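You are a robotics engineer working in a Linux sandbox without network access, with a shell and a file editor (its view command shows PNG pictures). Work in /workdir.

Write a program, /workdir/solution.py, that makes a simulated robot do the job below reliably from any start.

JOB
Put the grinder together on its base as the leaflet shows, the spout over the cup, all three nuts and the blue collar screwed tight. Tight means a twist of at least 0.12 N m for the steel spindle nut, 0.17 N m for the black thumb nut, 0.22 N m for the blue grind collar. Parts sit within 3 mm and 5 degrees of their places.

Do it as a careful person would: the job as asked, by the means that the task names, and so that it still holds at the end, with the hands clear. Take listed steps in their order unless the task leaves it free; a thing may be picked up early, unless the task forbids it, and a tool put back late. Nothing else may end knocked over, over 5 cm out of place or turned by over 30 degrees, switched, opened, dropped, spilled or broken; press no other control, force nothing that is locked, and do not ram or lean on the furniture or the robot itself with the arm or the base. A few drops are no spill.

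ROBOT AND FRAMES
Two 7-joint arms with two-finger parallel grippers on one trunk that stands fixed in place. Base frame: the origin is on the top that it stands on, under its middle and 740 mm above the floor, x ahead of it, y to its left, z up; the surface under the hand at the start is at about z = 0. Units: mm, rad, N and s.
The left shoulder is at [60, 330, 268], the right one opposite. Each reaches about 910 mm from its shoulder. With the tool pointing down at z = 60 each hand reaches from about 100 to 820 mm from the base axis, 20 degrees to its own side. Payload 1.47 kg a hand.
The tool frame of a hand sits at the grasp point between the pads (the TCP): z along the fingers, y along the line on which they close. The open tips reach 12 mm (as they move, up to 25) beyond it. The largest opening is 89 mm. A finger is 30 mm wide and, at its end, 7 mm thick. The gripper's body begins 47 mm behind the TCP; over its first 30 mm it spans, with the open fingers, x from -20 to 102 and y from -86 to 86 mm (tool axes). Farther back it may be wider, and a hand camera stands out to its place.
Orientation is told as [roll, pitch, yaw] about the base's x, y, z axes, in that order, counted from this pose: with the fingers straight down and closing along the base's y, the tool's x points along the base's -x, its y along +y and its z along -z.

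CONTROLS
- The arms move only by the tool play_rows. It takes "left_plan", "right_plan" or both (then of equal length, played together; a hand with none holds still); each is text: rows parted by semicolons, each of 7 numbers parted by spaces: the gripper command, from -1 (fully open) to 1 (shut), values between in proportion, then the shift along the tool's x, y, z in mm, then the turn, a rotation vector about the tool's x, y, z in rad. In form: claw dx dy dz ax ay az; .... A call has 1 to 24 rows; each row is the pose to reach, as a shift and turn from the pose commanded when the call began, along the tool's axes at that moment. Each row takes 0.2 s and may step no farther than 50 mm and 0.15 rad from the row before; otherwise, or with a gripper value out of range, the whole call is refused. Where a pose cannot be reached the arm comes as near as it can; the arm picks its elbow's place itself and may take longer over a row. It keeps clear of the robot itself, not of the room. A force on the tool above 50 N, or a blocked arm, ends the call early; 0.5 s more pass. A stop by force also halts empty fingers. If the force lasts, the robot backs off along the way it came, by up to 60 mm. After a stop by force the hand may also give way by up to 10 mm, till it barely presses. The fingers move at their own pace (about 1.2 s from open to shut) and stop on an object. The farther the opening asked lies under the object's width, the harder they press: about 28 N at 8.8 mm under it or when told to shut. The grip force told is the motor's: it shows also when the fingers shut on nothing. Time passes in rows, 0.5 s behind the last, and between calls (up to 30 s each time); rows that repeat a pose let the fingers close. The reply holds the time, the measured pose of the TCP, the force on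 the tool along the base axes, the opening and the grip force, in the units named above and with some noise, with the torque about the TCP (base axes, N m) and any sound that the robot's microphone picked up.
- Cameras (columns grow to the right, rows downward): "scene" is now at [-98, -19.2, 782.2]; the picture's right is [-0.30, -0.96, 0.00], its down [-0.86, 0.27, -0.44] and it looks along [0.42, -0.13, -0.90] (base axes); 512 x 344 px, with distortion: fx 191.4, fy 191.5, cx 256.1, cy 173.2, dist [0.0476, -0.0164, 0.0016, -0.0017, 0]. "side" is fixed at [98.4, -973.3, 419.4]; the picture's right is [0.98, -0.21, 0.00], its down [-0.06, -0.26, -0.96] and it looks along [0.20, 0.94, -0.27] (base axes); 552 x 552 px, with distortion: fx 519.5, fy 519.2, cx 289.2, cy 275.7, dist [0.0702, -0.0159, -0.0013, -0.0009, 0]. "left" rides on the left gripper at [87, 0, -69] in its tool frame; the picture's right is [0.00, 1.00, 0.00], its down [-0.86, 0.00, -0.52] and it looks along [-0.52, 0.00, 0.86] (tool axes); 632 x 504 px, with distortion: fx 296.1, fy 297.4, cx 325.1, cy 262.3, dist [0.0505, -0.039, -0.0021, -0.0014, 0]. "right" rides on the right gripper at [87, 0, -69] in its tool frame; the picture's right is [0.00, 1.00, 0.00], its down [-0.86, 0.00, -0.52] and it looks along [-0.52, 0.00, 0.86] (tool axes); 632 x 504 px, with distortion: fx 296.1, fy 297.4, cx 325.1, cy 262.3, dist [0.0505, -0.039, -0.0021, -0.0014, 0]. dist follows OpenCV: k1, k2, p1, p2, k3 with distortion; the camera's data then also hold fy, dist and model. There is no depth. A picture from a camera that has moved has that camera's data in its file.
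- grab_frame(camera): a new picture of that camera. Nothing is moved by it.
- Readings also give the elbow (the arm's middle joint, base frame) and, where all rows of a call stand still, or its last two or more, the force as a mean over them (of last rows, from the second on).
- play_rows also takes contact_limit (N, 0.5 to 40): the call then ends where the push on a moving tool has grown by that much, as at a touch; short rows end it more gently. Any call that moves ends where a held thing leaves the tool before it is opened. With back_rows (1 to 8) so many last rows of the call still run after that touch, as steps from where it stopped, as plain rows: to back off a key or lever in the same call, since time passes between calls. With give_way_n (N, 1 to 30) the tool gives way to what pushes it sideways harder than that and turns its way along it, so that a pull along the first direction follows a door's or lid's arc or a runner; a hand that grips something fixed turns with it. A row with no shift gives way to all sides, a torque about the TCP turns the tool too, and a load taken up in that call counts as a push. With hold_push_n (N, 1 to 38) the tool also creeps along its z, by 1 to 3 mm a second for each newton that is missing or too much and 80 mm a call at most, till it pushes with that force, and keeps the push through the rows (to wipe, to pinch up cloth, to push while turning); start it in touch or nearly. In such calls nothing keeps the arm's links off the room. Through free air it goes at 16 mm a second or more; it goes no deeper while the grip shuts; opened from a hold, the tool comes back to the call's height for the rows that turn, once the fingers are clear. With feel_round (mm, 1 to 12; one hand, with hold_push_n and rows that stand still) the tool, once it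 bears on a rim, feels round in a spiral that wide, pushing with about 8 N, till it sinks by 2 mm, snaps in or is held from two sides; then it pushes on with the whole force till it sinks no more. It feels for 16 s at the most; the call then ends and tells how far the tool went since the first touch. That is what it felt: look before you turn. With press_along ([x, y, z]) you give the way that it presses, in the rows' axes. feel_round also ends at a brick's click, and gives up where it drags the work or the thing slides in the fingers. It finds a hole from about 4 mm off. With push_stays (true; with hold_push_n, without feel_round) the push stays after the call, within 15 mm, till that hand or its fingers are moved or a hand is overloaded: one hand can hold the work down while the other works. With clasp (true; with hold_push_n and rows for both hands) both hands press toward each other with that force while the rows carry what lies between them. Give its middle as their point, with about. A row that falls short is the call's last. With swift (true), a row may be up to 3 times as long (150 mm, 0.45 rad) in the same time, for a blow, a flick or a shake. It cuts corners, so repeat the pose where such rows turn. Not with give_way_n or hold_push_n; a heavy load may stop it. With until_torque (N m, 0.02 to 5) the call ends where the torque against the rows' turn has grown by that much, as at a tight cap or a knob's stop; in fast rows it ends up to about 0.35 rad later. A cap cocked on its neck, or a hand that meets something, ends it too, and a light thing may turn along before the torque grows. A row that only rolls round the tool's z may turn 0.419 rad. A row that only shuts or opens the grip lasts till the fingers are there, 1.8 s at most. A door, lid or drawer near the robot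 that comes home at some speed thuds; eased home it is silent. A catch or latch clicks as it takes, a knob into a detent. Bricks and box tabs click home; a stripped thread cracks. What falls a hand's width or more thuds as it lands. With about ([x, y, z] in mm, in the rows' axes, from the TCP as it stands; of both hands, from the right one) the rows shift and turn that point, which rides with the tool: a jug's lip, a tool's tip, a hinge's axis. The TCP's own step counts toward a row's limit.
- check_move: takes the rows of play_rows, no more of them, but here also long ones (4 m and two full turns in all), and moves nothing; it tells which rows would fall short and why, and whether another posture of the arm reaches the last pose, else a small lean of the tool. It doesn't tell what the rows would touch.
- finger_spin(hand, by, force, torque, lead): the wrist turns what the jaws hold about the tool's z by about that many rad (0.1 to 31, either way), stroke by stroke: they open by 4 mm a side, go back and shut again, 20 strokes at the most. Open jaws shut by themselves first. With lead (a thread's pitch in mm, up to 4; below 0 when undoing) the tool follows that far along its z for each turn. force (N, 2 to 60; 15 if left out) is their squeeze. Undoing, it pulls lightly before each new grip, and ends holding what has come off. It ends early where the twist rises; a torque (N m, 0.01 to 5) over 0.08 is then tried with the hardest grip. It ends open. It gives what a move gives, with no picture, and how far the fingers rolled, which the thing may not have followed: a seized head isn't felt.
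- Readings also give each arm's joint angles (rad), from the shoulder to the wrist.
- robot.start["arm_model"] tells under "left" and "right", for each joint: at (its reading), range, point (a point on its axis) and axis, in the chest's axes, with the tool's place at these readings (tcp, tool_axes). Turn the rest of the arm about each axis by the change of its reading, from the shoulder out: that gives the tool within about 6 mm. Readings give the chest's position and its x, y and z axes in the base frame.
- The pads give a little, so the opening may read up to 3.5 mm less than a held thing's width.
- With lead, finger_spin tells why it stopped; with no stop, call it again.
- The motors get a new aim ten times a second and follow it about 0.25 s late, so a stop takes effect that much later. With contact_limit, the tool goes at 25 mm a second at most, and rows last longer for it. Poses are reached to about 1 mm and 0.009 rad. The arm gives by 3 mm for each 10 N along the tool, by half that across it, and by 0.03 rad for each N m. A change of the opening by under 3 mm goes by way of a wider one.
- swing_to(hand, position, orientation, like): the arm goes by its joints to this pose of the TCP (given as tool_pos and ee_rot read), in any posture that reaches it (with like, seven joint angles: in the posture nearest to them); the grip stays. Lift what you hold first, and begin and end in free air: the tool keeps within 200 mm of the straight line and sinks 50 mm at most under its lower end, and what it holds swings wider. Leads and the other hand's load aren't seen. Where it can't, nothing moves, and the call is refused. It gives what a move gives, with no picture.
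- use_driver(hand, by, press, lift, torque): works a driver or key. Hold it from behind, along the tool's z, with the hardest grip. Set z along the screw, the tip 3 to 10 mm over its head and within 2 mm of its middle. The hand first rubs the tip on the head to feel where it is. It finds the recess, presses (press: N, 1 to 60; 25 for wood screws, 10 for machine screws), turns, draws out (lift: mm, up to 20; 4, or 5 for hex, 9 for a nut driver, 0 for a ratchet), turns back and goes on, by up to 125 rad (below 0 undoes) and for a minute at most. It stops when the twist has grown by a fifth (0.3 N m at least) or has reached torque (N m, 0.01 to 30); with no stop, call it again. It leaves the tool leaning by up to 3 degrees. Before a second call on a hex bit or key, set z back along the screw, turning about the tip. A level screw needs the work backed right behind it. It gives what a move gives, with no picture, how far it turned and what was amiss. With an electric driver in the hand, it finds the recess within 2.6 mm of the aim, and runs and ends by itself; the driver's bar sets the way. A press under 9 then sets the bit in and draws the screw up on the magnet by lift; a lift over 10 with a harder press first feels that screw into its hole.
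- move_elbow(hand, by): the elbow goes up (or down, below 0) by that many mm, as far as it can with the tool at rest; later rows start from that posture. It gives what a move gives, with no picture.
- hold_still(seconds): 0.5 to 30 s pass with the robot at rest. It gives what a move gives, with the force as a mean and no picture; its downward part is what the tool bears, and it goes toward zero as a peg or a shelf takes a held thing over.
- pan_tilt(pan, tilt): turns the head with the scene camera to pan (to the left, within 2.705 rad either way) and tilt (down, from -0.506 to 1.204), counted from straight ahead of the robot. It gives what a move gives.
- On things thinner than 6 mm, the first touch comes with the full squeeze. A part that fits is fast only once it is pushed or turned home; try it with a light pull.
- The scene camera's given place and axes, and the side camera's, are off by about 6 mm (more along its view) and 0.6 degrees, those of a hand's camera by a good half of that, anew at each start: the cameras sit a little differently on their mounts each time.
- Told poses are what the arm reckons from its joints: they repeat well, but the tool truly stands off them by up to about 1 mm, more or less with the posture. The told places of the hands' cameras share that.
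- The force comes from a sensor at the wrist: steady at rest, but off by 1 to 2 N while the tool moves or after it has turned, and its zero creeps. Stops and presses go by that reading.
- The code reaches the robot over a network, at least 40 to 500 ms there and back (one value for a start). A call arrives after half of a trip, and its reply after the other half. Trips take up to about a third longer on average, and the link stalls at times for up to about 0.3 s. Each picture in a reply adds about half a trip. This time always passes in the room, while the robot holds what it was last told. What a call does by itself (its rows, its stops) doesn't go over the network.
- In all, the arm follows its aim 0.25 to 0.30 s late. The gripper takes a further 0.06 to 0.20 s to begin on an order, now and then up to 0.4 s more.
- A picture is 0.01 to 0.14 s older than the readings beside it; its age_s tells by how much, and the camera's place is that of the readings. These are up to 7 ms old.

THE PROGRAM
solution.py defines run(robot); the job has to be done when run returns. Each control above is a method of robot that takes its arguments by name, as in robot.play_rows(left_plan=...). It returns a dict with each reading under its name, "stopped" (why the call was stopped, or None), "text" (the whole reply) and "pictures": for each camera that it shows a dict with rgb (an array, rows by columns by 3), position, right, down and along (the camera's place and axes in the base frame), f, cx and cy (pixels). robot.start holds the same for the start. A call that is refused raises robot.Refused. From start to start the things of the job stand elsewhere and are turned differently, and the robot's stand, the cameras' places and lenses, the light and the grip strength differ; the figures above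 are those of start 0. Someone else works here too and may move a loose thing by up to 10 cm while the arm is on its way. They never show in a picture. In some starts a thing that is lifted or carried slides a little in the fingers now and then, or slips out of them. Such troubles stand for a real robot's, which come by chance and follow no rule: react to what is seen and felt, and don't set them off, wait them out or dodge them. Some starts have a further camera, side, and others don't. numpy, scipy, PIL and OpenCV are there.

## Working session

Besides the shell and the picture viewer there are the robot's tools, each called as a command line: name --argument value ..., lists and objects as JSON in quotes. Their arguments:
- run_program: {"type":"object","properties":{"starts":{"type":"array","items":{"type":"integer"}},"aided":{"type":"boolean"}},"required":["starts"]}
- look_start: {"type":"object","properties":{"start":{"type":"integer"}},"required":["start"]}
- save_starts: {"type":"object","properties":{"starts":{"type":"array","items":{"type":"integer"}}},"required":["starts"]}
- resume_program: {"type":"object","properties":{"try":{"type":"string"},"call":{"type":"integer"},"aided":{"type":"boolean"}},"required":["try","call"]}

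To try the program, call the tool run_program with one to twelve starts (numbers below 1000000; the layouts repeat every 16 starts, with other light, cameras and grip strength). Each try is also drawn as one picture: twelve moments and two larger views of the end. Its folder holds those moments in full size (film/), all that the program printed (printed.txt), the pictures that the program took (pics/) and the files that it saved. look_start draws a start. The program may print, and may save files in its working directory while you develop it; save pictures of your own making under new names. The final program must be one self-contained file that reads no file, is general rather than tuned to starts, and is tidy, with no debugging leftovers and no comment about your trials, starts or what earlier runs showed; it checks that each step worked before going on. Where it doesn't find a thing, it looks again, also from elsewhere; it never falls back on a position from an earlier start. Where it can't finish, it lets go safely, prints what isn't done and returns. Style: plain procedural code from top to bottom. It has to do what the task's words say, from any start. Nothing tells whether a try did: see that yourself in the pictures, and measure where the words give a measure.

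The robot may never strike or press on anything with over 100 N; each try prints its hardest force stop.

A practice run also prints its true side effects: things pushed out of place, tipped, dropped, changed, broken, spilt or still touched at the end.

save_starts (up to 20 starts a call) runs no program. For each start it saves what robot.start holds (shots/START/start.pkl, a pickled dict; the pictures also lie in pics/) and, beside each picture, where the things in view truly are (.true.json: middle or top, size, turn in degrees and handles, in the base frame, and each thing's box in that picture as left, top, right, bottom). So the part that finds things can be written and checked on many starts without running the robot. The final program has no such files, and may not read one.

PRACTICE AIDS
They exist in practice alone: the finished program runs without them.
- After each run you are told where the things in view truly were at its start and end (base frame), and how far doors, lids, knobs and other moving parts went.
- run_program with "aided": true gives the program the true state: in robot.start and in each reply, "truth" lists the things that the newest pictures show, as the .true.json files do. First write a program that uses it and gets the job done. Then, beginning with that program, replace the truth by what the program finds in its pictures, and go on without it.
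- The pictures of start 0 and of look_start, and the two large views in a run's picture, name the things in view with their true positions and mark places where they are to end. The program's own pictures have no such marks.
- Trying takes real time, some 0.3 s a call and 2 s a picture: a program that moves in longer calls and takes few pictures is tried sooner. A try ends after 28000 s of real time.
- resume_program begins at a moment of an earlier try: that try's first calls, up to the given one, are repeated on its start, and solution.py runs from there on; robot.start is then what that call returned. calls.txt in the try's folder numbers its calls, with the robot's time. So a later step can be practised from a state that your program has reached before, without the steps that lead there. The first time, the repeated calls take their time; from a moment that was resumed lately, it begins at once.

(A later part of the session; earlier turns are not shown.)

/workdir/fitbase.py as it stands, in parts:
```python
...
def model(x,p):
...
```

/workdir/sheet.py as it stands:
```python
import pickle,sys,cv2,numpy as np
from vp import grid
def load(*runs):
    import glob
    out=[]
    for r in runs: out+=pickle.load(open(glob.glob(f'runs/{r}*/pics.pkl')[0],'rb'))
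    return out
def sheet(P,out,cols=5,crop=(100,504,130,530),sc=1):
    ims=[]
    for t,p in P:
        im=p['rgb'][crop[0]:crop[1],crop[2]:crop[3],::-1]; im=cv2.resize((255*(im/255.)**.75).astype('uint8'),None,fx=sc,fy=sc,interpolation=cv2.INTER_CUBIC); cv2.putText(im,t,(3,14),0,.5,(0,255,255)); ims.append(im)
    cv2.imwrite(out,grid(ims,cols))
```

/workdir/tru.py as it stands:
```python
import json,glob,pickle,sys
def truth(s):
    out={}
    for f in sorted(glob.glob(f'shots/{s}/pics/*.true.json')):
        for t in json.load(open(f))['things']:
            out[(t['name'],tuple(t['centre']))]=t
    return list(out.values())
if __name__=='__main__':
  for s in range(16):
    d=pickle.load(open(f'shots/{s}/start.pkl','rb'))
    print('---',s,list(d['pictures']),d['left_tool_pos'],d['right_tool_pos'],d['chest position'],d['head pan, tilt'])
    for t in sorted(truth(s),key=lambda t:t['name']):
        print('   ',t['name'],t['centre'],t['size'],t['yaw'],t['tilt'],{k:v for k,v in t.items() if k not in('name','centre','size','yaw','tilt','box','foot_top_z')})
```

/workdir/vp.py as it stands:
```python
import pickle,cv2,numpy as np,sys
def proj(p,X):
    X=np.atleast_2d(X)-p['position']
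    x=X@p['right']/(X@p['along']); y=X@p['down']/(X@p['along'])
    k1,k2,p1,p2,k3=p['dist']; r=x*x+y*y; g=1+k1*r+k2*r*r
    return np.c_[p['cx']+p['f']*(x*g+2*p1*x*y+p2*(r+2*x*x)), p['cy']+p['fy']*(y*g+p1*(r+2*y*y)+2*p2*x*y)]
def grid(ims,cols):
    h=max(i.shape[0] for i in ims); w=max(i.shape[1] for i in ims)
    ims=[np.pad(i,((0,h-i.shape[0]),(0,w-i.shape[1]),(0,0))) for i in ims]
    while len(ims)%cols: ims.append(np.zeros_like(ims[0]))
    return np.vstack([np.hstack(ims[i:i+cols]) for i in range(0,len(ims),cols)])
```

View /workdir/v/a.png

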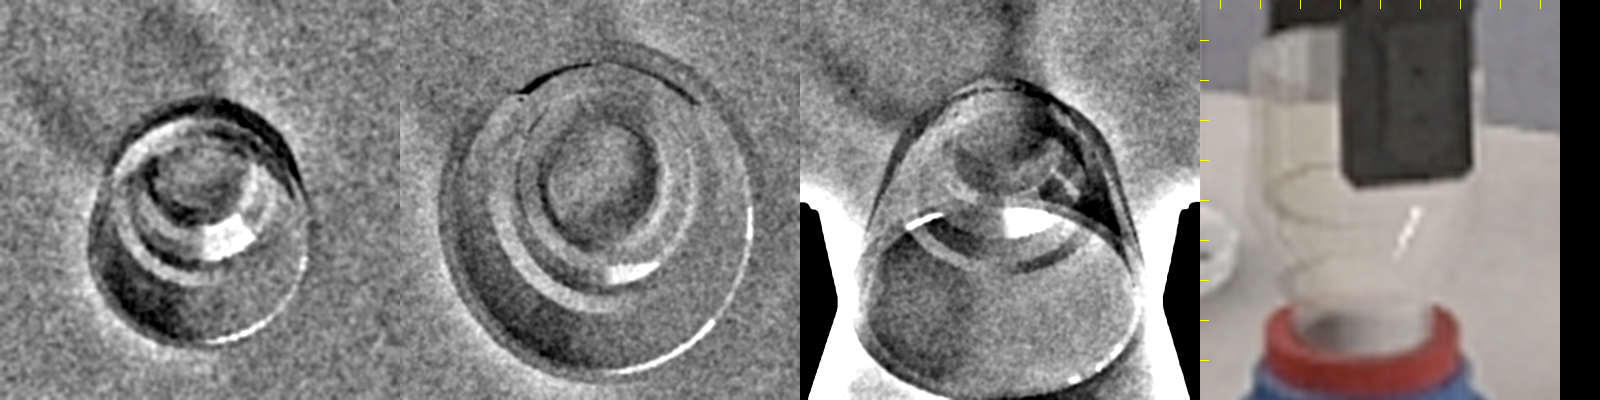

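```bash
mkdir -p /workdir/src; cd /workdir; cat > src/1_head.py <<'EOF'
"""Put the grinder together on its base, in the leaflet's order.

The head camera finds the base and the hand cameras find the parts. Each part
is measured from above, gripped, measured again in the fingers, lowered onto
its seat under a force guard and then checked by its height and by a picture.
Lengths are in mm, angles in rad, forces in N, twists in N m.
"""
import cv2
import numpy as np
from scipy.ndimage import maximum_filter, uniform_filter1d
from scipy.spatial.transform import Rotation

cv2.setNumThreads(1)

# Half of each part's cross-section as (radius, height) corners.
OUTLINE = {
    'cup': [(0, 0), (26, 0), (26, 58), (23.4, 58), (23.4, 3), (0, 3)],
    'bush': [(4.6, 0), (10, 0), (10, 8), (4.6, 8)],
    'sweeper': [(4.6, 0), (23, 0), (23, 3), (10, 3), (10, 10), (4.6, 10)],
    'cone': [(4.6, 0), (15.5, 0), (9.5, 18), (4.6, 18)],
    'worm': [(4.6, 0), (10, 0), (10, 12), (4.6, 12)],
    'spindle nut': [(3.2, 0), (10.2, 0), (10.2, 13), (3.2, 13)],
    'housing': [(24.8, 0), (29, 0), (29, 56), (24.8, 56)],
    'thumb nut': [(3.2, 0), (11.8, 0), (11.8, 15), (3.2, 15)],
    'ring': [(17, 0), (24, 0), (24, 30), (28.5, 30), (28.5, 38), (17.5, 38), (13.7, 18)],
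    'collar': [(30, 0), (34, 0), (34, 18), (27, 18), (27, 32), (21.5, 32), (21.5, 14), (30, 14)],
    'seal': [(17.8, 0), (21, 0), (21, 8), (24.5, 8), (24.5, 16), (17.8, 16)],
    'hopper': [(14.5, 0), (17, 0), (17, 12), (22, 12), (29, 30), (29, 68), (26.8, 68), (26.8, 34), (22, 34), (14.5, 14)],
    'guard': [(0, 0), (7, 0), (7, 25), (0, 25), (0, 0), (20.5, 0), (25, 0), (25, 4), (20.5, 4), (20.5, 0)],
    'lid': [(0, 0), (26, 0), (26, 7), (29, 7), (29, 11), (9, 11), (9, 25), (0, 25)],
    'spindle': [(0, 78), (24, 78), (24, 84), (4, 84), (4, 130), (3, 130), (3, 143), (0, 143)],
    'stud': [(0, 78), (3, 78), (3, 98), (0, 98)],
}
BOX_HALF = np.array([50.0, 85.0])
BOX_TOP = 78.0
BOX_ROUND = 5.0
STUD_OFFSET = 66.0
EOF
cat > src/2_vision.py <<'EOF'


# ---------------------------------------------------------------- geometry

def unit(angle):
    return np.stack([np.cos(angle), np.sin(angle)], -1)


def wrap(angle):
    return (angle + np.pi) % (2 * np.pi) - np.pi


def heading(vector):
    return np.arctan2(vector[1], vector[0])


def turn(rotation_vector):
    return cv2.Rodrigues(np.array(rotation_vector, float))[0]


def with_z(xy, z):
    xy = np.asarray(xy, float)
    return np.concatenate([xy, np.broadcast_to(z, xy.shape[:-1])[..., None]], -1)


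def upright(xy, z=0.0, yaw=0.0):
    """A pose: position and rotation vector."""
    return np.array([xy[0], xy[1], z, 0, 0, yaw])


def to_world(pose, points):
    return np.asarray(points) @ turn(pose[3:6]).T + pose[:3]


def to_local(pose, points):
    return (np.asarray(points) - pose[:3]) @ turn(pose[3:6])


def grid(centre, reach, cell):
    steps = cell * np.arange(-int(reach / cell), int(reach / cell) + 1)
    return np.stack(np.meshgrid(centre[0] + steps, centre[1] + steps), -1)


# ---------------------------------------------------------------- pictures

def develop(raw):
    """Undistort a picture and note its grain and its camera."""
    lens = np.array([[raw['f'], 0, raw['cx']], [0, raw['fy'], raw['cy']], [0, 0, 1]])
    maps = cv2.initUndistortRectifyMap(lens, np.array(raw['dist'], float), None, lens,
                                       raw['rgb'].shape[1::-1], cv2.CV_32FC1)
    image = cv2.remap(raw['rgb'], *maps, cv2.INTER_CUBIC, borderMode=cv2.BORDER_REPLICATE)
    rows = image[::7].astype(np.float32)
    grain = np.median(np.linalg.norm(rows[:, 2:] - rows[:, :-2], axis=-1))
    axes = Rotation.from_matrix(np.c_[raw['right'], raw['down'], raw['along']]).as_matrix()
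    return dict(image=image, grain=max(grain, 1.5), lens=lens, axes=axes, eye=np.array(raw['position'], float))


def remount(pic, mount):
    """The same picture with its camera shifted and turned along its own axes."""
    return dict(pic, eye=pic['eye'] + pic['axes'] @ mount[:3], axes=pic['axes'] @ turn(mount[3:]))


def project(pic, points):
    rays = (points - pic['eye']) @ pic['axes'] @ pic['lens'].T
    return rays[..., :2] / np.maximum(rays[..., 2:], 1e-3)


def in_frame(pic, pixels, above_fingers=False):
    rows, columns = pic['image'].shape[:2]
    if above_fingers:
        rows = pic['lens'][1, 2] + 0.15 * pic['lens'][1, 1]
    return (pixels > 5).all(-1) & (pixels[..., 0] < columns - 6) & (pixels[..., 1] < rows - 6)


def sample(pic, pixels):
    flat = pixels.reshape(len(pixels), -1, 2).astype(np.float32)
    colours = cv2.remap(pic['image'].astype(np.float32), flat, None, cv2.INTER_CUBIC,
                        borderMode=cv2.BORDER_REPLICATE)
    return colours.reshape(*pixels.shape[:-1], 3)


def plan_view(pic, cells, z):
    """The picture laid on the level plane at height z, one pixel for each cell of a grid."""
    cell = cells[0, 1, 0] - cells[0, 0, 0]
    plane = np.c_[[cell, 0, 0], [0, cell, 0], with_z(cells[0, 0], z) - pic['eye']]
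    view = cv2.warpPerspective(pic['image'], pic['lens'] @ pic['axes'].T @ plane, cells.shape[1::-1],
                               flags=cv2.INTER_CUBIC | cv2.WARP_INVERSE_MAP, borderMode=cv2.BORDER_REPLICATE)
    return view.astype(np.float32)


# ---------------------------------------------------------------- edge models
# An edge model takes the camera's place in the thing's own frame and gives
# curves of CURVE points each, and which of those points can be seen.

CURVE = 48
AROUND = unit(np.linspace(0, 2 * np.pi, CURVE, endpoint=False))


def unhidden(kind, curves, eye):
    """Which points the round body of this kind does not hide from the eye."""
    if kind == 'hopper':
        return np.ones(curves.shape[:-1], bool)
    solid = np.zeros((640, 160), np.uint8)
    cv2.fillPoly(solid, [np.int32(np.round((np.array(OUTLINE[kind]) + (0, 2)) * 4))], 1)
    solid = cv2.erode(solid, np.ones((3, 3), np.uint8))
    rays = eye - curves
    rays /= np.linalg.norm(rays, axis=-1, keepdims=True)
    path = curves[..., None, :] + rays[..., None, :] * np.geomspace(0.8, 70, 32)[:, None]
    column = np.minimum(np.hypot(path[..., 0], path[..., 1]) * 4 + 0.5, 159).astype(int)
    row = np.clip((path[..., 2] + 2) * 4 + 0.5, 0, 639).astype(int)
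    return ~solid[row, column].any(-1)


def round_edges(kind, eye):
    corners = OUTLINE[kind]
    curves = [with_z(r * AROUND, z) for r, z in dict.fromkeys(corners) if r > 0]
    distance = np.hypot(*eye[:2])
    for (r, low), (r_high, high) in zip(corners, corners[1:]):
        if r == r_high and high - low > 6 and 0 < r < 0.8 * distance:
            for side in (-1, 1):
                flank = r * unit(heading(eye) + side * np.arccos(r / distance))
                curves.append(np.linspace(with_z(flank, low + 1), with_z(flank, high - 1), CURVE))
    curves = np.array(curves)
    return curves, unhidden(kind, curves, eye)


def part_edges(kind, eye):
    curves, seen = round_edges(kind, eye)
    if kind != 'housing':
        return curves, seen
    wings = []
    for side in (-1, 1):
        wings.append(with_z(3.5 * AROUND + (0, side * STUD_OFFSET), 6))
        wings.append(np.linspace((-11, side * 79, 6), (11, side * 79, 6), CURVE))
        wings += [np.linspace((x, side * 34, 6), (x, side * 77, 6), CURVE) for x in (-13, 13)]
    wings = np.array(wings)
    return np.concatenate([curves, wings]), np.concatenate([seen, unhidden(kind, wings, eye)])


def box_edges(eye):
    """The outline of the base's rounded top, as seen from above it."""
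    curves, seen = [], []
    for across in (0, 1):
        for side in (-1, 1):
            centre = np.array([BOX_HALF[across], BOX_TOP]) - BOX_ROUND
            sight = np.array([side * eye[across], eye[2]]) - centre
            out, z = centre + BOX_ROUND * unit(heading(sight) - np.pi / 2)
            line = np.zeros((CURVE, 3))
            line[:, across] = side * out
            line[:, 1 - across] = np.linspace(-1, 1, CURVE) * (BOX_HALF[1 - across] - 8)
            line[:, 2] = z
            curves.append(line)
            seen.append(np.full(CURVE, sight[0] < 0))
    return np.array(curves), np.array(seen)


def bare_base_edges(eye):
    pieces = [box_edges(eye), round_edges('spindle', eye)]
    for side in (-1, 1):
        place = np.array([0, side * STUD_OFFSET, 0])
        curves, seen = round_edges('stud', eye - place)
        pieces.append((curves + place, seen))
    return tuple(np.concatenate(piece) for piece in zip(*pieces))


# ---------------------------------------------------------------- fitting

def nearest_edges(pic, pixels, span):
    """For each point of the curves: the normal, the offset to the edge along it, and the edge's clarity."""
    along = np.gradient(pixels, axis=1)
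    spacing = np.linalg.norm(along, axis=-1) + 1e-9
    along /= spacing[..., None]
    normal = along[..., ::-1] * (1, -1)
    steps = np.arange(-span - 1.5, span + 1.6, 0.5)
    across = pixels[..., None, :] + steps[:, None] * normal[..., None, :]
    colours = sum(sample(pic, across + k * along[..., None, :]) for k in (-1.2, 0, 1.2)) / 3
    colours = uniform_filter1d(colours, 3, axis=1)
    slope = np.linalg.norm(colours[..., 3:, :] - colours[..., :-3, :], axis=-1)
    steps = steps[3:] - 0.75
    before, here, after = slope[..., :-2], slope[..., 1:-1], slope[..., 2:]
    offsets = steps[1:-1] + 0.25 * np.clip((after - before) / np.maximum(2 * here - before - after, 1e-6), -1, 1)
    merit = here * ((here >= before) & (here >= after)) * np.exp(-(offsets / span) ** 2)
    best = merit.argmax(-1)[..., None]
    strength = np.take_along_axis(here * (merit > 0), best, -1)[..., 0] / pic['grain']
    clarity = strength ** 2 / (strength ** 2 + 1.5 ** 2)
    return normal, np.take_along_axis(offsets, best, -1)[..., 0], clarity, np.minimum(spacing, 4) ** 0.5


def fit(pics, model, start, slack, spans=(3, 2, 1.5, 1.5)):
    """Move an edge model onto the edges in the pictures.

    start is a pose, or a pose followed by a change of the camera's mount; slack
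    is how far each of its numbers may be off. Returns the fitted numbers and
    the share of the model that lies on clear edges.
    """
    def pixels_at(pic, curves, numbers):
        return project(remount(pic, numbers[6:]) if len(numbers) > 6 else pic, to_world(numbers, curves))

    nudges = np.diag(slack)[np.flatnonzero(slack)].astype(float)
    change = np.zeros(len(nudges))
    for span in spans:
        numbers = start + change @ nudges
        rows = []
        for pic in pics:
            curves, seen = model(to_local(numbers, pic['eye']))
            pixels = pixels_at(pic, curves, numbers)
            seen = seen & in_frame(pic, pixels)
            normal, offset, clarity, length = nearest_edges(pic, pixels, span)
            slopes = [((pixels_at(pic, curves, numbers + 0.01 * nudge) - pixels) * normal).sum(-1) * 100
                      for nudge in nudges]
            rows.append(np.stack([offset, clarity, length, *slopes], -1)[seen])
        rows = np.concatenate(rows)
        if len(rows) < 20:
            return start, 0.0
        offset, clarity, length, slopes = *rows[:, :3].T, rows[:, 3:]
        miss = offset
        for scale in span * np.array([1, 0.6, 0.4, 0.3, 0.3]):
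            weighted = slopes.T * (clarity * length / (1 + (miss / scale) ** 2) ** 2)
            step = np.linalg.solve(weighted @ slopes + np.eye(len(change)), weighted @ offset - change)
            miss = offset - slopes @ step
        change += step
    return start + change @ nudges, np.average(clarity * np.exp(-(miss / 0.9) ** 2), weights=length)


def fit_part(pics, kind, start, slack, spans=(3, 2, 1.5, 1.5)):
    return fit(pics, lambda eye: part_edges(kind, eye), start, slack, spans)
EOF
cat > dv.py <<'EOF'
import glob,pickle,json,os,time
exec(open('/workdir/src/1_head.py').read()); exec(open('/workdir/src/2_vision.py').read())
for f in ('3_find',):
    if os.path.exists(f'/workdir/src/{f}.py'): exec(open(f'/workdir/src/{f}.py').read())
np.set_printoptions(precision=2,suppress=True,linewidth=220)
from vp import grid as tile
from sheet import load
from tru import truth
KIND={'copper grounds cup':'cup','brass bush':'bush','white sweeper wheel':'sweeper','cone burr':'cone','green feed worm':'worm','steel spindle nut':'spindle nut','burr housing':'housing','black thumb nut':'thumb nut','grey ring burr':'ring','blue grind collar':'collar','red throat seal':'seal','clear bean hopper':'hopper','yellow finger guard':'guard','black hopper lid':'lid'}
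def tpose(t):
    c=np.array(t['centre'][:2],float); yaw=0
    if 'housing' in t['name']: yaw=np.radians(t['yaw']+90); c=c+22*unit(yaw)
    return upright(c,0,wrap(yaw))
def overlay(pic,model,pose,size=300,pad=12,label=''):
    C,seen=model(to_local(pose,pic['eye'])); u=project(pic,to_world(pose,C))[seen]
    lo,hi=u.min(0)-pad,u.max(0)+pad; c=(lo+hi)/2; k=size/(hi-lo).max()
    A=np.array([[k,0,size/2-k*c[0]],[0,k,size/2-k*c[1]]]); im=cv2.warpAffine(pic['image'][...,::-1],A,(size,size),flags=cv2.INTER_CUBIC)
    im=(255*(im/255.)**.7).astype('uint8')
    for v in np.round(u*k+A[:,2]).astype(int):
        if 0<=v.min() and v.max()<size: im[v[1],v[0]]=(255,0,255)
    cv2.putText(im,label,(2,11),0,.4,(0,255,255)); return im
EOF
cat > t_cal.py <<'EOF'
from dv import *
from scipy.optimize import least_squares
sets={'8r':[p for t,p in load('006') if t=='cal' and p['cam']=='right'],'8l':[p for t,p in load('006') if t=='cal' and p['cam']=='left'],'0r':[p for t,p in load('004') if t=='cal']}
sets={k:[develop(p) for p in v] for k,v in sets.items()}
SL=np.r_[5,5,0,0,0,.05,3,3,3,.01,.01,.01]
X={}
for k,P in sets.items():
    t=time.time(); x,q=fit(P,bare_base_edges,np.r_[350,-100,np.zeros(10)],SL,(12,8,5,3,2,1.5,1.5)); X[k]=x
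    print(k,x*np.r_[1,1,1,1,1,57.3,1,1,1,1e3,1e3,1e3],q,time.time()-t,[round(p['grain'],1) for p in P])
ims=[overlay(remount(p,X[k][6:]),bare_base_edges,X[k][:6],600) for k in('8r','8l') for p in sets[k][1::2]]
cv2.imwrite('v/a.png',tile(ims[:3],3))
EOF
python t_cal.py
```

```text
8r [ 350.06 -101.23    0.      0.      0.      0.01    1.71    0.41    0.07   -4.29    6.45   -1.42] 0.634880130622613 0.2070786952972412 [np.float32(4.9), np.float32(4.9), np.float32(5.0), np.float32(4.7)]
8l [349.19 -99.61   0.     0.     0.    -0.07   0.    -1.25  -2.08  -2.24  -5.09  -8.89] 0.5569484538576065 0.20574522018432617 [np.float32(3.7), np.float32(3.7), np.float32(3.7), np.float32(3.7)]
0r [ 350.11 -101.63    0.      0.      0.      0.29    1.4    -0.1    -2.42   -5.64    4.73   -0.81] 0.5899443345632288 0.7172877788543701 [np.float32(3.0), np.float32(3.0), np.float32(3.0), np.float32(3.0), np.float32(3.0), np.float32(3.0), np.float32(3.0), np.float32(3.0), np.float32(3.0), np.float32(3.0), np.float32(3.0), np.float32(3.0), np.float32(3.0), np.float32(3.0)]
```

View /workdir/v/a.png

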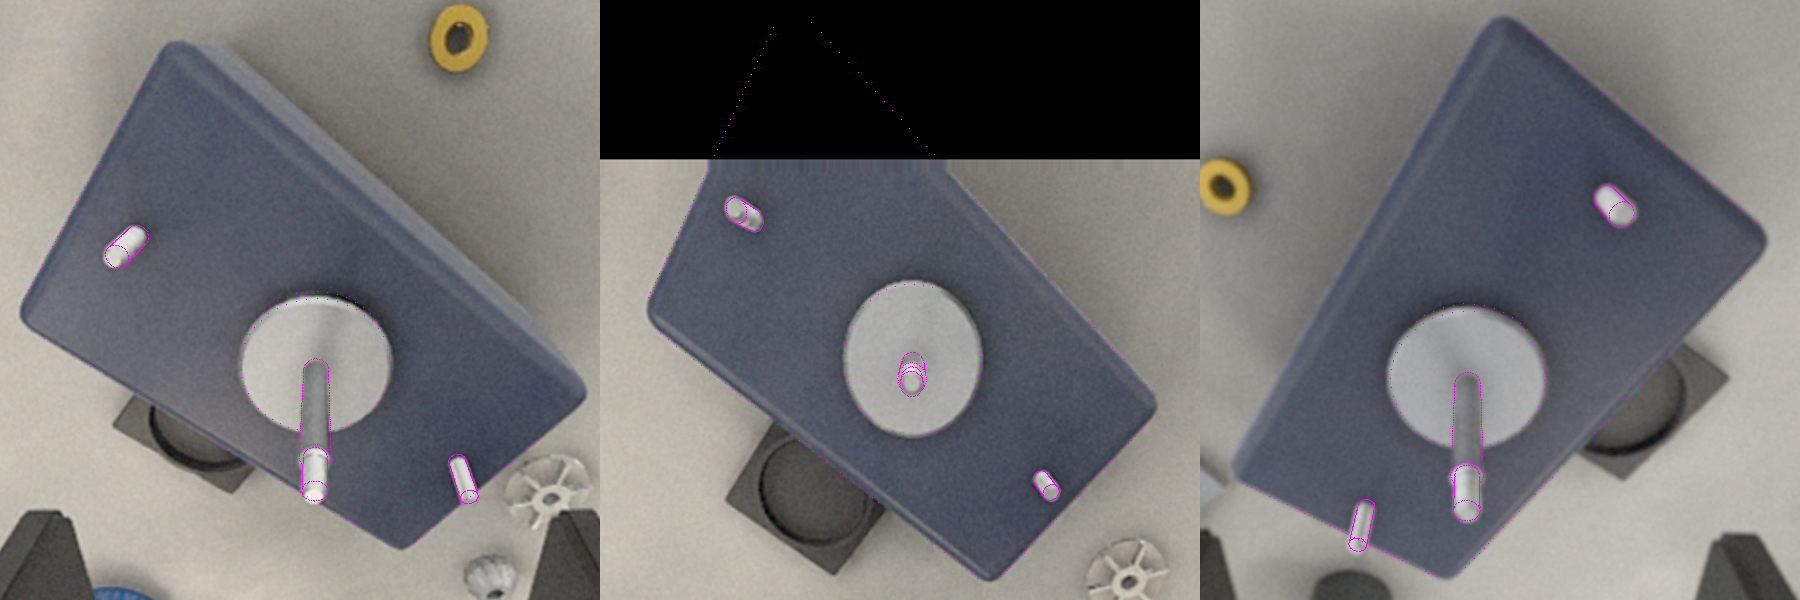

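```bash
cd /workdir; cat >> dv.py <<'EOF'
def bundle(x,views,prior,spans=(3,2,1.5,1.5,1.5),eps=None):
    """views(x) -> list of (pic, world curves, seen); prior: sigma for each number"""
    x=np.array(x,float); x0=x.copy(); prior=np.array(prior,float); free=np.flatnonzero(prior)
    for span in spans:
        V=views(x); U=[project(p,C) for p,C,s in V]; E=[nearest_edges(v[0],u,span) for v,u in zip(V,U)]; S=[v[2]&in_frame(v[0],u) for v,u in zip(V,U)]
        J=[]
        for i in free:
            y=x.copy(); y[i]+=prior[i]*.003
            J.append(np.concatenate([((project(p,C)-u)*e[0]).sum(-1)[s] if C.shape[:2]==u.shape[:2] else np.zeros(s.sum()) for (p,C,_),u,e,s in zip(views(y),U,E,S)])/.003)
        J=np.array(J).T; off,cl,ln=[np.concatenate([e[k][s] for e,s in zip(E,S)]) for k in(1,2,3)]; miss=off; ch=(x-x0)[free]/prior[free]
        for sc in span*np.array([1,.6,.4,.3,.3]):
            W=J.T*(cl*ln/(1+(miss/sc)**2)**2); st=np.linalg.solve(W@J+np.eye(len(free)),W@off-ch); miss=off-J@st
        x[free]+=st*prior[free]
    return x,np.average(cl*np.exp(-(miss/.9)**2),weights=ln)
EOF
cat > t_cal2.py <<'EOF'
import dv
from dv import *
exec(open('t_cal.py').read().split('ims=')[0].replace('from dv import *',''))
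names='hx hy top round fr so sr st pr pz tr tz'.split()
d0=[50,85,78,5,24,66,3,98,4,130,3,143]
def setd(d):
    dv.BOX_HALF=np.array(d[:2]); dv.BOX_TOP=d[2]; dv.BOX_ROUND=d[3]; dv.STUD_OFFSET=d[5]
    OUTLINE['spindle']=[(0,d[2]),(d[4],d[2]),(d[4],84),(d[8],84),(d[8],d[9]),(d[10],d[9]),(d[10],d[11]),(0,d[11])]
    OUTLINE['stud']=[(0,d[2]),(d[6],d[2]),(d[6],d[7]),(0,d[7])]
def run(keys):
    def views(x):
        setd(x[:12]); out=[]
        for j,k in enumerate(keys):
            y=x[12+12*j:24+12*j]
            for p in sets[k]:
                C,s=bare_base_edges(to_local(y,p['eye'])); out.append((remount(p,y[6:]),to_world(y,C),s))
        return out
    x,q=bundle(np.r_[d0,np.concatenate([X[k] for k in keys])],views,np.r_[[2]*12,np.tile(SL,len(keys))])
    print(keys,dict(zip(names,x[:12].round(2).tolist())),q)
    for j,k in enumerate(keys): print('  ',k,x[12+12*j:24+12*j]*np.r_[1,1,1,1,1,57.3,1,1,1,1e3,1e3,1e3])
run(['0r']); run(['8r']); run(['8l']); run(['0r','8r','8l'])
for p in sets['0r']: print(p['eye'],end=' ')
EOF
python t_cal2.py
```

```text
8r [ 350.06 -101.23    0.      0.      0.      0.01    1.71    0.41    0.07   -4.29    6.45   -1.42] 0.634880130622613 0.23609066009521484 [np.float32(4.9), np.float32(4.9), np.float32(5.0), np.float32(4.7)]
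8l [349.19 -99.61   0.     0.     0.    -0.07   0.    -1.25  -2.08  -2.24  -5.09  -8.89] 0.5569484538576065 0.21014928817749023 [np.float32(3.7), np.float32(3.7), np.float32(3.7), np.float32(3.7)]
0r [ 350.11 -101.63    0.      0.      0.      0.29    1.4    -0.1    -2.42   -5.64    4.73   -0.81] 0.5899443345632288 0.7288110256195068 [np.float32(3.0), np.float32(3.0), np.float32(3.0), np.float32(3.0), np.float32(3.0), np.float32(3.0), np.float32(3.0), np.float32(3.0), np.float32(3.0), np.float32(3.0), np.float32(3.0), np.float32(3.0), np.float32(3.0), np.float32(3.0)]
['0r'] {'hx': 49.34, 'hy': 84.45, 'top': 80.89, 'round': 8.1, 'fr': 24.5, 'so': 65.87, 'sr': 3.19, 'st': 98.78, 'pr': 3.68, 'pz': 131.19, 'tr': 3.2, 'tz': 143.34} 0.680533498374148
   0r [ 349.98 -101.58    0.      0.      0.      0.73    0.71    0.84   -1.77   -3.05    8.75   -6.5 ]
['8r'] {'hx': 49.54, 'hy': 84.76, 'top': 80.34, 'round': 7.72, 'fr': 24.54, 'so': 66.12, 'sr': 3.02, 'st': 98.8, 'pr': 3.9, 'pz': 132.18, 'tr': 2.92, 'tz': 143.75} 0.7722788031037541
   8r [ 349.92 -101.2     0.      0.      0.      0.12    1.65    0.99    0.22   -2.76    6.75   -2.62]
['8l'] {'hx': 49.33, 'hy': 84.49, 'top': 78.2, 'round': 7.17, 'fr': 23.44, 'so': 66.05, 'sr': 3.11, 'st': 96.75, 'pr': 4.0, 'pz': 129.59, 'tr': 3.19, 'tz': 140.9} 0.7157311811783349
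   8l [349.04 -99.75   0.     0.     0.    -0.03  -0.16  -1.91  -0.12  -1.46  -4.    -9.25]
['0r', '8r', '8l'] {'hx': 49.45, 'hy': 84.6, 'top': 80.71, 'round': 7.92, 'fr': 24.55, 'so': 66.01, 'sr': 3.13, 'st': 98.89, 'pr': 3.84, 'pz': 131.48, 'tr': 3.17, 'tz': 143.47} 0.6917491865116514
   0r [ 349.98 -101.58    0.      0.      0.      0.74    0.72    0.84   -2.09   -3.22    8.73   -6.54]
   8r [ 349.88 -101.21    0.      0.      0.      0.15    1.47    1.05    0.38   -2.69    7.58   -2.64]
   8l [349.07 -99.76   0.     0.     0.    -0.06  -0.06  -0.58  -1.97  -0.61  -4.55  -9.04]
[ 263.3 -100.9  319.2] [289.9 -38.7 319.8] [353.1 -15.1 320.1] [413.7 -41.9 319.6] [ 436.3 -105.6  319.6] [ 406.2 -166.8  320.1] [ 342.1 -186.9  319.4] [ 263.4 -100.6  240.3] [290.1 -38.7 239.1] [352.4 -14.2 239.8] [413.6 -42.9 239.6] [ 436.8 -105.2  239.6] [ 406.3 -166.8  239.4] [ 342.7 -187.4  239. ] 
```

```bash
cd /workdir && ls && cat src/1_head.py && cat src/2_vision.py
```

```text
ba.py
devlib.py
dv.py
ef.py
exp.py
fitbase.py
mont.py
mount0r.npy
pics
prof.py
runs
rz.py
sheet.py
shots
solution.py
src
start0
t_base.py
t_cal.py
t_cal2.py
tru.py
v
vp.py
"""Put the grinder together on its base, in the leaflet's order.

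The head camera finds the base and the hand cameras find the parts. Each part
is measured from above, gripped, measured again in the fingers, lowered onto
its seat under a force guard and then checked by its height and by a picture.
Lengths are in mm, angles in rad, forces in N, twists in N m.
"""
import cv2
import numpy as np
from scipy.ndimage import maximum_filter, uniform_filter1d
from scipy.spatial.transform import Rotation

cv2.setNumThreads(1)

# Half of each part's cross-section as (radius, height) corners.
OUTLINE = {
    'cup': [(0, 0), (26, 0), (26, 58), (23.4, 58), (23.4, 3), (0, 3)],
    'bush': [(4.6, 0), (10, 0), (10, 8), (4.6, 8)],
    'sweeper': [(4.6, 0), (23, 0), (23, 3), (10, 3), (10, 10), (4.6, 10)],
    'cone': [(4.6, 0), (15.5, 0), (9.5, 18), (4.6, 18)],
    'worm': [(4.6, 0), (10, 0), (10, 12), (4.6, 12)],
    'spindle nut': [(3.2, 0), (10.2, 0), (10.2, 13), (3.2, 13)],
    'housing': [(24.8, 0), (29, 0), (29, 56), (24.8, 56)],
    'thumb nut': [(3.2, 0), (11.8, 0), (11.8, 15), (3.2, 15)],
    'ring': [(17, 0), (24, 0), (24, 30), (28.5, 30), (28.5, 38), (17.5, 38), (13.7, 18)],
    'collar': [(30, 0), (34, 0), (34, 18), (27, 18), (27, 32), (21.5, 32), (21.5, 14), (30, 14)],
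    'seal': [(17.8, 0), (21, 0), (21, 8), (24.5, 8), (24.5, 16), (17.8, 16)],
    'hopper': [(14.5, 0), (17, 0), (17, 12), (22, 12), (29, 30), (29, 68), (26.8, 68), (26.8, 34), (22, 34), (14.5, 14)],
    'guard': [(0, 0), (7, 0), (7, 25), (0, 25), (0, 0), (20.5, 0), (25, 0), (25, 4), (20.5, 4), (20.5, 0)],
    'lid': [(0, 0), (26, 0), (26, 7), (29, 7), (29, 11), (9, 11), (9, 25), (0, 25)],
    'spindle': [(0, 78), (24, 78), (24, 84), (4, 84), (4, 130), (3, 130), (3, 143), (0, 143)],
    'stud': [(0, 78), (3, 78), (3, 98), (0, 98)],
}
BOX_HALF = np.array([50.0, 85.0])
BOX_TOP = 78.0
BOX_ROUND = 5.0
STUD_OFFSET = 66.0


# ---------------------------------------------------------------- geometry

def unit(angle):
    return np.stack([np.cos(angle), np.sin(angle)], -1)


def wrap(angle):
    return (angle + np.pi) % (2 * np.pi) - np.pi


def heading(vector):
    return np.arctan2(vector[1], vector[0])


def turn(rotation_vector):
    return cv2.Rodrigues(np.array(rotation_vector, float))[0]


def with_z(xy, z):
    xy = np.asarray(xy, float)
    return np.concatenate([xy, np.broadcast_to(z, xy.shape[:-1])[..., None]], -1)


def upright(xy, z=0.0, yaw=0.0):
    """A pose: position and rotation vector."""
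    return np.array([xy[0], xy[1], z, 0, 0, yaw])


def to_world(pose, points):
    return np.asarray(points) @ turn(pose[3:6]).T + pose[:3]


def to_local(pose, points):
    return (np.asarray(points) - pose[:3]) @ turn(pose[3:6])


def grid(centre, reach, cell):
    steps = cell * np.arange(-int(reach / cell), int(reach / cell) + 1)
    return np.stack(np.meshgrid(centre[0] + steps, centre[1] + steps), -1)


# ---------------------------------------------------------------- pictures

def develop(raw):
    """Undistort a picture and note its grain and its camera."""
    lens = np.array([[raw['f'], 0, raw['cx']], [0, raw['fy'], raw['cy']], [0, 0, 1]])
    maps = cv2.initUndistortRectifyMap(lens, np.array(raw['dist'], float), None, lens,
                                       raw['rgb'].shape[1::-1], cv2.CV_32FC1)
    image = cv2.remap(raw['rgb'], *maps, cv2.INTER_CUBIC, borderMode=cv2.BORDER_REPLICATE)
    rows = image[::7].astype(np.float32)
    grain = np.median(np.linalg.norm(rows[:, 2:] - rows[:, :-2], axis=-1))
    axes = Rotation.from_matrix(np.c_[raw['right'], raw['down'], raw['along']]).as_matrix()
    return dict(image=image, grain=max(grain, 1.5), lens=lens, axes=axes, eye=np.array(raw['position'], float))


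def remount(pic, mount):
    """The same picture with its camera shifted and turned along its own axes."""
    return dict(pic, eye=pic['eye'] + pic['axes'] @ mount[:3], axes=pic['axes'] @ turn(mount[3:]))


def project(pic, points):
    rays = (points - pic['eye']) @ pic['axes'] @ pic['lens'].T
    return rays[..., :2] / np.maximum(rays[..., 2:], 1e-3)


def in_frame(pic, pixels, above_fingers=False):
    rows, columns = pic['image'].shape[:2]
    if above_fingers:
        rows = pic['lens'][1, 2] + 0.15 * pic['lens'][1, 1]
    return (pixels > 5).all(-1) & (pixels[..., 0] < columns - 6) & (pixels[..., 1] < rows - 6)


def sample(pic, pixels):
    flat = pixels.reshape(len(pixels), -1, 2).astype(np.float32)
    colours = cv2.remap(pic['image'].astype(np.float32), flat, None, cv2.INTER_CUBIC,
                        borderMode=cv2.BORDER_REPLICATE)
    return colours.reshape(*pixels.shape[:-1], 3)


def plan_view(pic, cells, z):
    """The picture laid on the level plane at height z, one pixel for each cell of a grid."""
    cell = cells[0, 1, 0] - cells[0, 0, 0]
    plane = np.c_[[cell, 0, 0], [0, cell, 0], with_z(cells[0, 0], z) - pic['eye']]
    view = cv2.warpPerspective(pic['image'], pic['lens'] @ pic['axes'].T @ plane, cells.shape[1::-1],
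                               flags=cv2.INTER_CUBIC | cv2.WARP_INVERSE_MAP, borderMode=cv2.BORDER_REPLICATE)
    return view.astype(np.float32)


# ---------------------------------------------------------------- edge models
# An edge model takes the camera's place in the thing's own frame and gives
# curves of CURVE points each, and which of those points can be seen.

CURVE = 48
AROUND = unit(np.linspace(0, 2 * np.pi, CURVE, endpoint=False))


def unhidden(kind, curves, eye):
    """Which points the round body of this kind does not hide from the eye."""
    if kind == 'hopper':
        return np.ones(curves.shape[:-1], bool)
    solid = np.zeros((640, 160), np.uint8)
    cv2.fillPoly(solid, [np.int32(np.round((np.array(OUTLINE[kind]) + (0, 2)) * 4))], 1)
    solid = cv2.erode(solid, np.ones((3, 3), np.uint8))
    rays = eye - curves
    rays /= np.linalg.norm(rays, axis=-1, keepdims=True)
    path = curves[..., None, :] + rays[..., None, :] * np.geomspace(0.8, 70, 32)[:, None]
    column = np.minimum(np.hypot(path[..., 0], path[..., 1]) * 4 + 0.5, 159).astype(int)
    row = np.clip((path[..., 2] + 2) * 4 + 0.5, 0, 639).astype(int)
    return ~solid[row, column].any(-1)


def round_edges(kind, eye):
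    corners = OUTLINE[kind]
    curves = [with_z(r * AROUND, z) for r, z in dict.fromkeys(corners) if r > 0]
    distance = np.hypot(*eye[:2])
    for (r, low), (r_high, high) in zip(corners, corners[1:]):
        if r == r_high and high - low > 6 and 0 < r < 0.8 * distance:
            for side in (-1, 1):
                flank = r * unit(heading(eye) + side * np.arccos(r / distance))
                curves.append(np.linspace(with_z(flank, low + 1), with_z(flank, high - 1), CURVE))
    curves = np.array(curves)
    return curves, unhidden(kind, curves, eye)


def part_edges(kind, eye):
    curves, seen = round_edges(kind, eye)
    if kind != 'housing':
        return curves, seen
    wings = []
    for side in (-1, 1):
        wings.append(with_z(3.5 * AROUND + (0, side * STUD_OFFSET), 6))
        wings.append(np.linspace((-11, side * 79, 6), (11, side * 79, 6), CURVE))
        wings += [np.linspace((x, side * 34, 6), (x, side * 77, 6), CURVE) for x in (-13, 13)]
    wings = np.array(wings)
    return np.concatenate([curves, wings]), np.concatenate([seen, unhidden(kind, wings, eye)])


def box_edges(eye):
    """The outline of the base's rounded top, as seen from above it."""
    curves, seen = [], []
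    for across in (0, 1):
        for side in (-1, 1):
            centre = np.array([BOX_HALF[across], BOX_TOP]) - BOX_ROUND
            sight = np.array([side * eye[across], eye[2]]) - centre
            out, z = centre + BOX_ROUND * unit(heading(sight) - np.pi / 2)
            line = np.zeros((CURVE, 3))
            line[:, across] = side * out
            line[:, 1 - across] = np.linspace(-1, 1, CURVE) * (BOX_HALF[1 - across] - 8)
            line[:, 2] = z
            curves.append(line)
            seen.append(np.full(CURVE, sight[0] < 0))
    return np.array(curves), np.array(seen)


def bare_base_edges(eye):
    pieces = [box_edges(eye), round_edges('spindle', eye)]
    for side in (-1, 1):
        place = np.array([0, side * STUD_OFFSET, 0])
        curves, seen = round_edges('stud', eye - place)
        pieces.append((curves + place, seen))
    return tuple(np.concatenate(piece) for piece in zip(*pieces))


# ---------------------------------------------------------------- fitting

def nearest_edges(pic, pixels, span):
    """For each point of the curves: the normal, the offset to the edge along it, and the edge's clarity."""
    along = np.gradient(pixels, axis=1)
    spacing = np.linalg.norm(along, axis=-1) + 1e-9
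    along /= spacing[..., None]
    normal = along[..., ::-1] * (1, -1)
    steps = np.arange(-span - 1.5, span + 1.6, 0.5)
    across = pixels[..., None, :] + steps[:, None] * normal[..., None, :]
    colours = sum(sample(pic, across + k * along[..., None, :]) for k in (-1.2, 0, 1.2)) / 3
    colours = uniform_filter1d(colours, 3, axis=1)
    slope = np.linalg.norm(colours[..., 3:, :] - colours[..., :-3, :], axis=-1)
    steps = steps[3:] - 0.75
    before, here, after = slope[..., :-2], slope[..., 1:-1], slope[..., 2:]
    offsets = steps[1:-1] + 0.25 * np.clip((after - before) / np.maximum(2 * here - before - after, 1e-6), -1, 1)
    merit = here * ((here >= before) & (here >= after)) * np.exp(-(offsets / span) ** 2)
    best = merit.argmax(-1)[..., None]
    strength = np.take_along_axis(here * (merit > 0), best, -1)[..., 0] / pic['grain']
    clarity = strength ** 2 / (strength ** 2 + 1.5 ** 2)
    return normal, np.take_along_axis(offsets, best, -1)[..., 0], clarity, np.minimum(spacing, 4) ** 0.5


def fit(pics, model, start, slack, spans=(3, 2, 1.5, 1.5)):
    """Move an edge model onto the edges in the pictures.

    start is a pose, or a pose followed by a change of the camera's mount; slack
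    is how far each of its numbers may be off. Returns the fitted numbers and
    the share of the model that lies on clear edges.
    """
    def pixels_at(pic, curves, numbers):
        return project(remount(pic, numbers[6:]) if len(numbers) > 6 else pic, to_world(numbers, curves))

    nudges = np.diag(slack)[np.flatnonzero(slack)].astype(float)
    change = np.zeros(len(nudges))
    for span in spans:
        numbers = start + change @ nudges
        rows = []
        for pic in pics:
            curves, seen = model(to_local(numbers, pic['eye']))
            pixels = pixels_at(pic, curves, numbers)
            seen = seen & in_frame(pic, pixels)
            normal, offset, clarity, length = nearest_edges(pic, pixels, span)
            slopes = [((pixels_at(pic, curves, numbers + 0.01 * nudge) - pixels) * normal).sum(-1) * 100
                      for nudge in nudges]
            rows.append(np.stack([offset, clarity, length, *slopes], -1)[seen])
        rows = np.concatenate(rows)
        if len(rows) < 20:
            return start, 0.0
        offset, clarity, length, slopes = *rows[:, :3].T, rows[:, 3:]
        miss = offset
        for scale in span * np.array([1, 0.6, 0.4, 0.3, 0.3]):
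            weighted = slopes.T * (clarity * length / (1 + (miss / scale) ** 2) ** 2)
            step = np.linalg.solve(weighted @ slopes + np.eye(len(change)), weighted @ offset - change)
            miss = offset - slopes @ step
        change += step
    return start + change @ nudges, np.average(clarity * np.exp(-(miss / 0.9) ** 2), weights=length)


def fit_part(pics, kind, start, slack, spans=(3, 2, 1.5, 1.5)):
    return fit(pics, lambda eye: part_edges(kind, eye), start, slack, spans)
```

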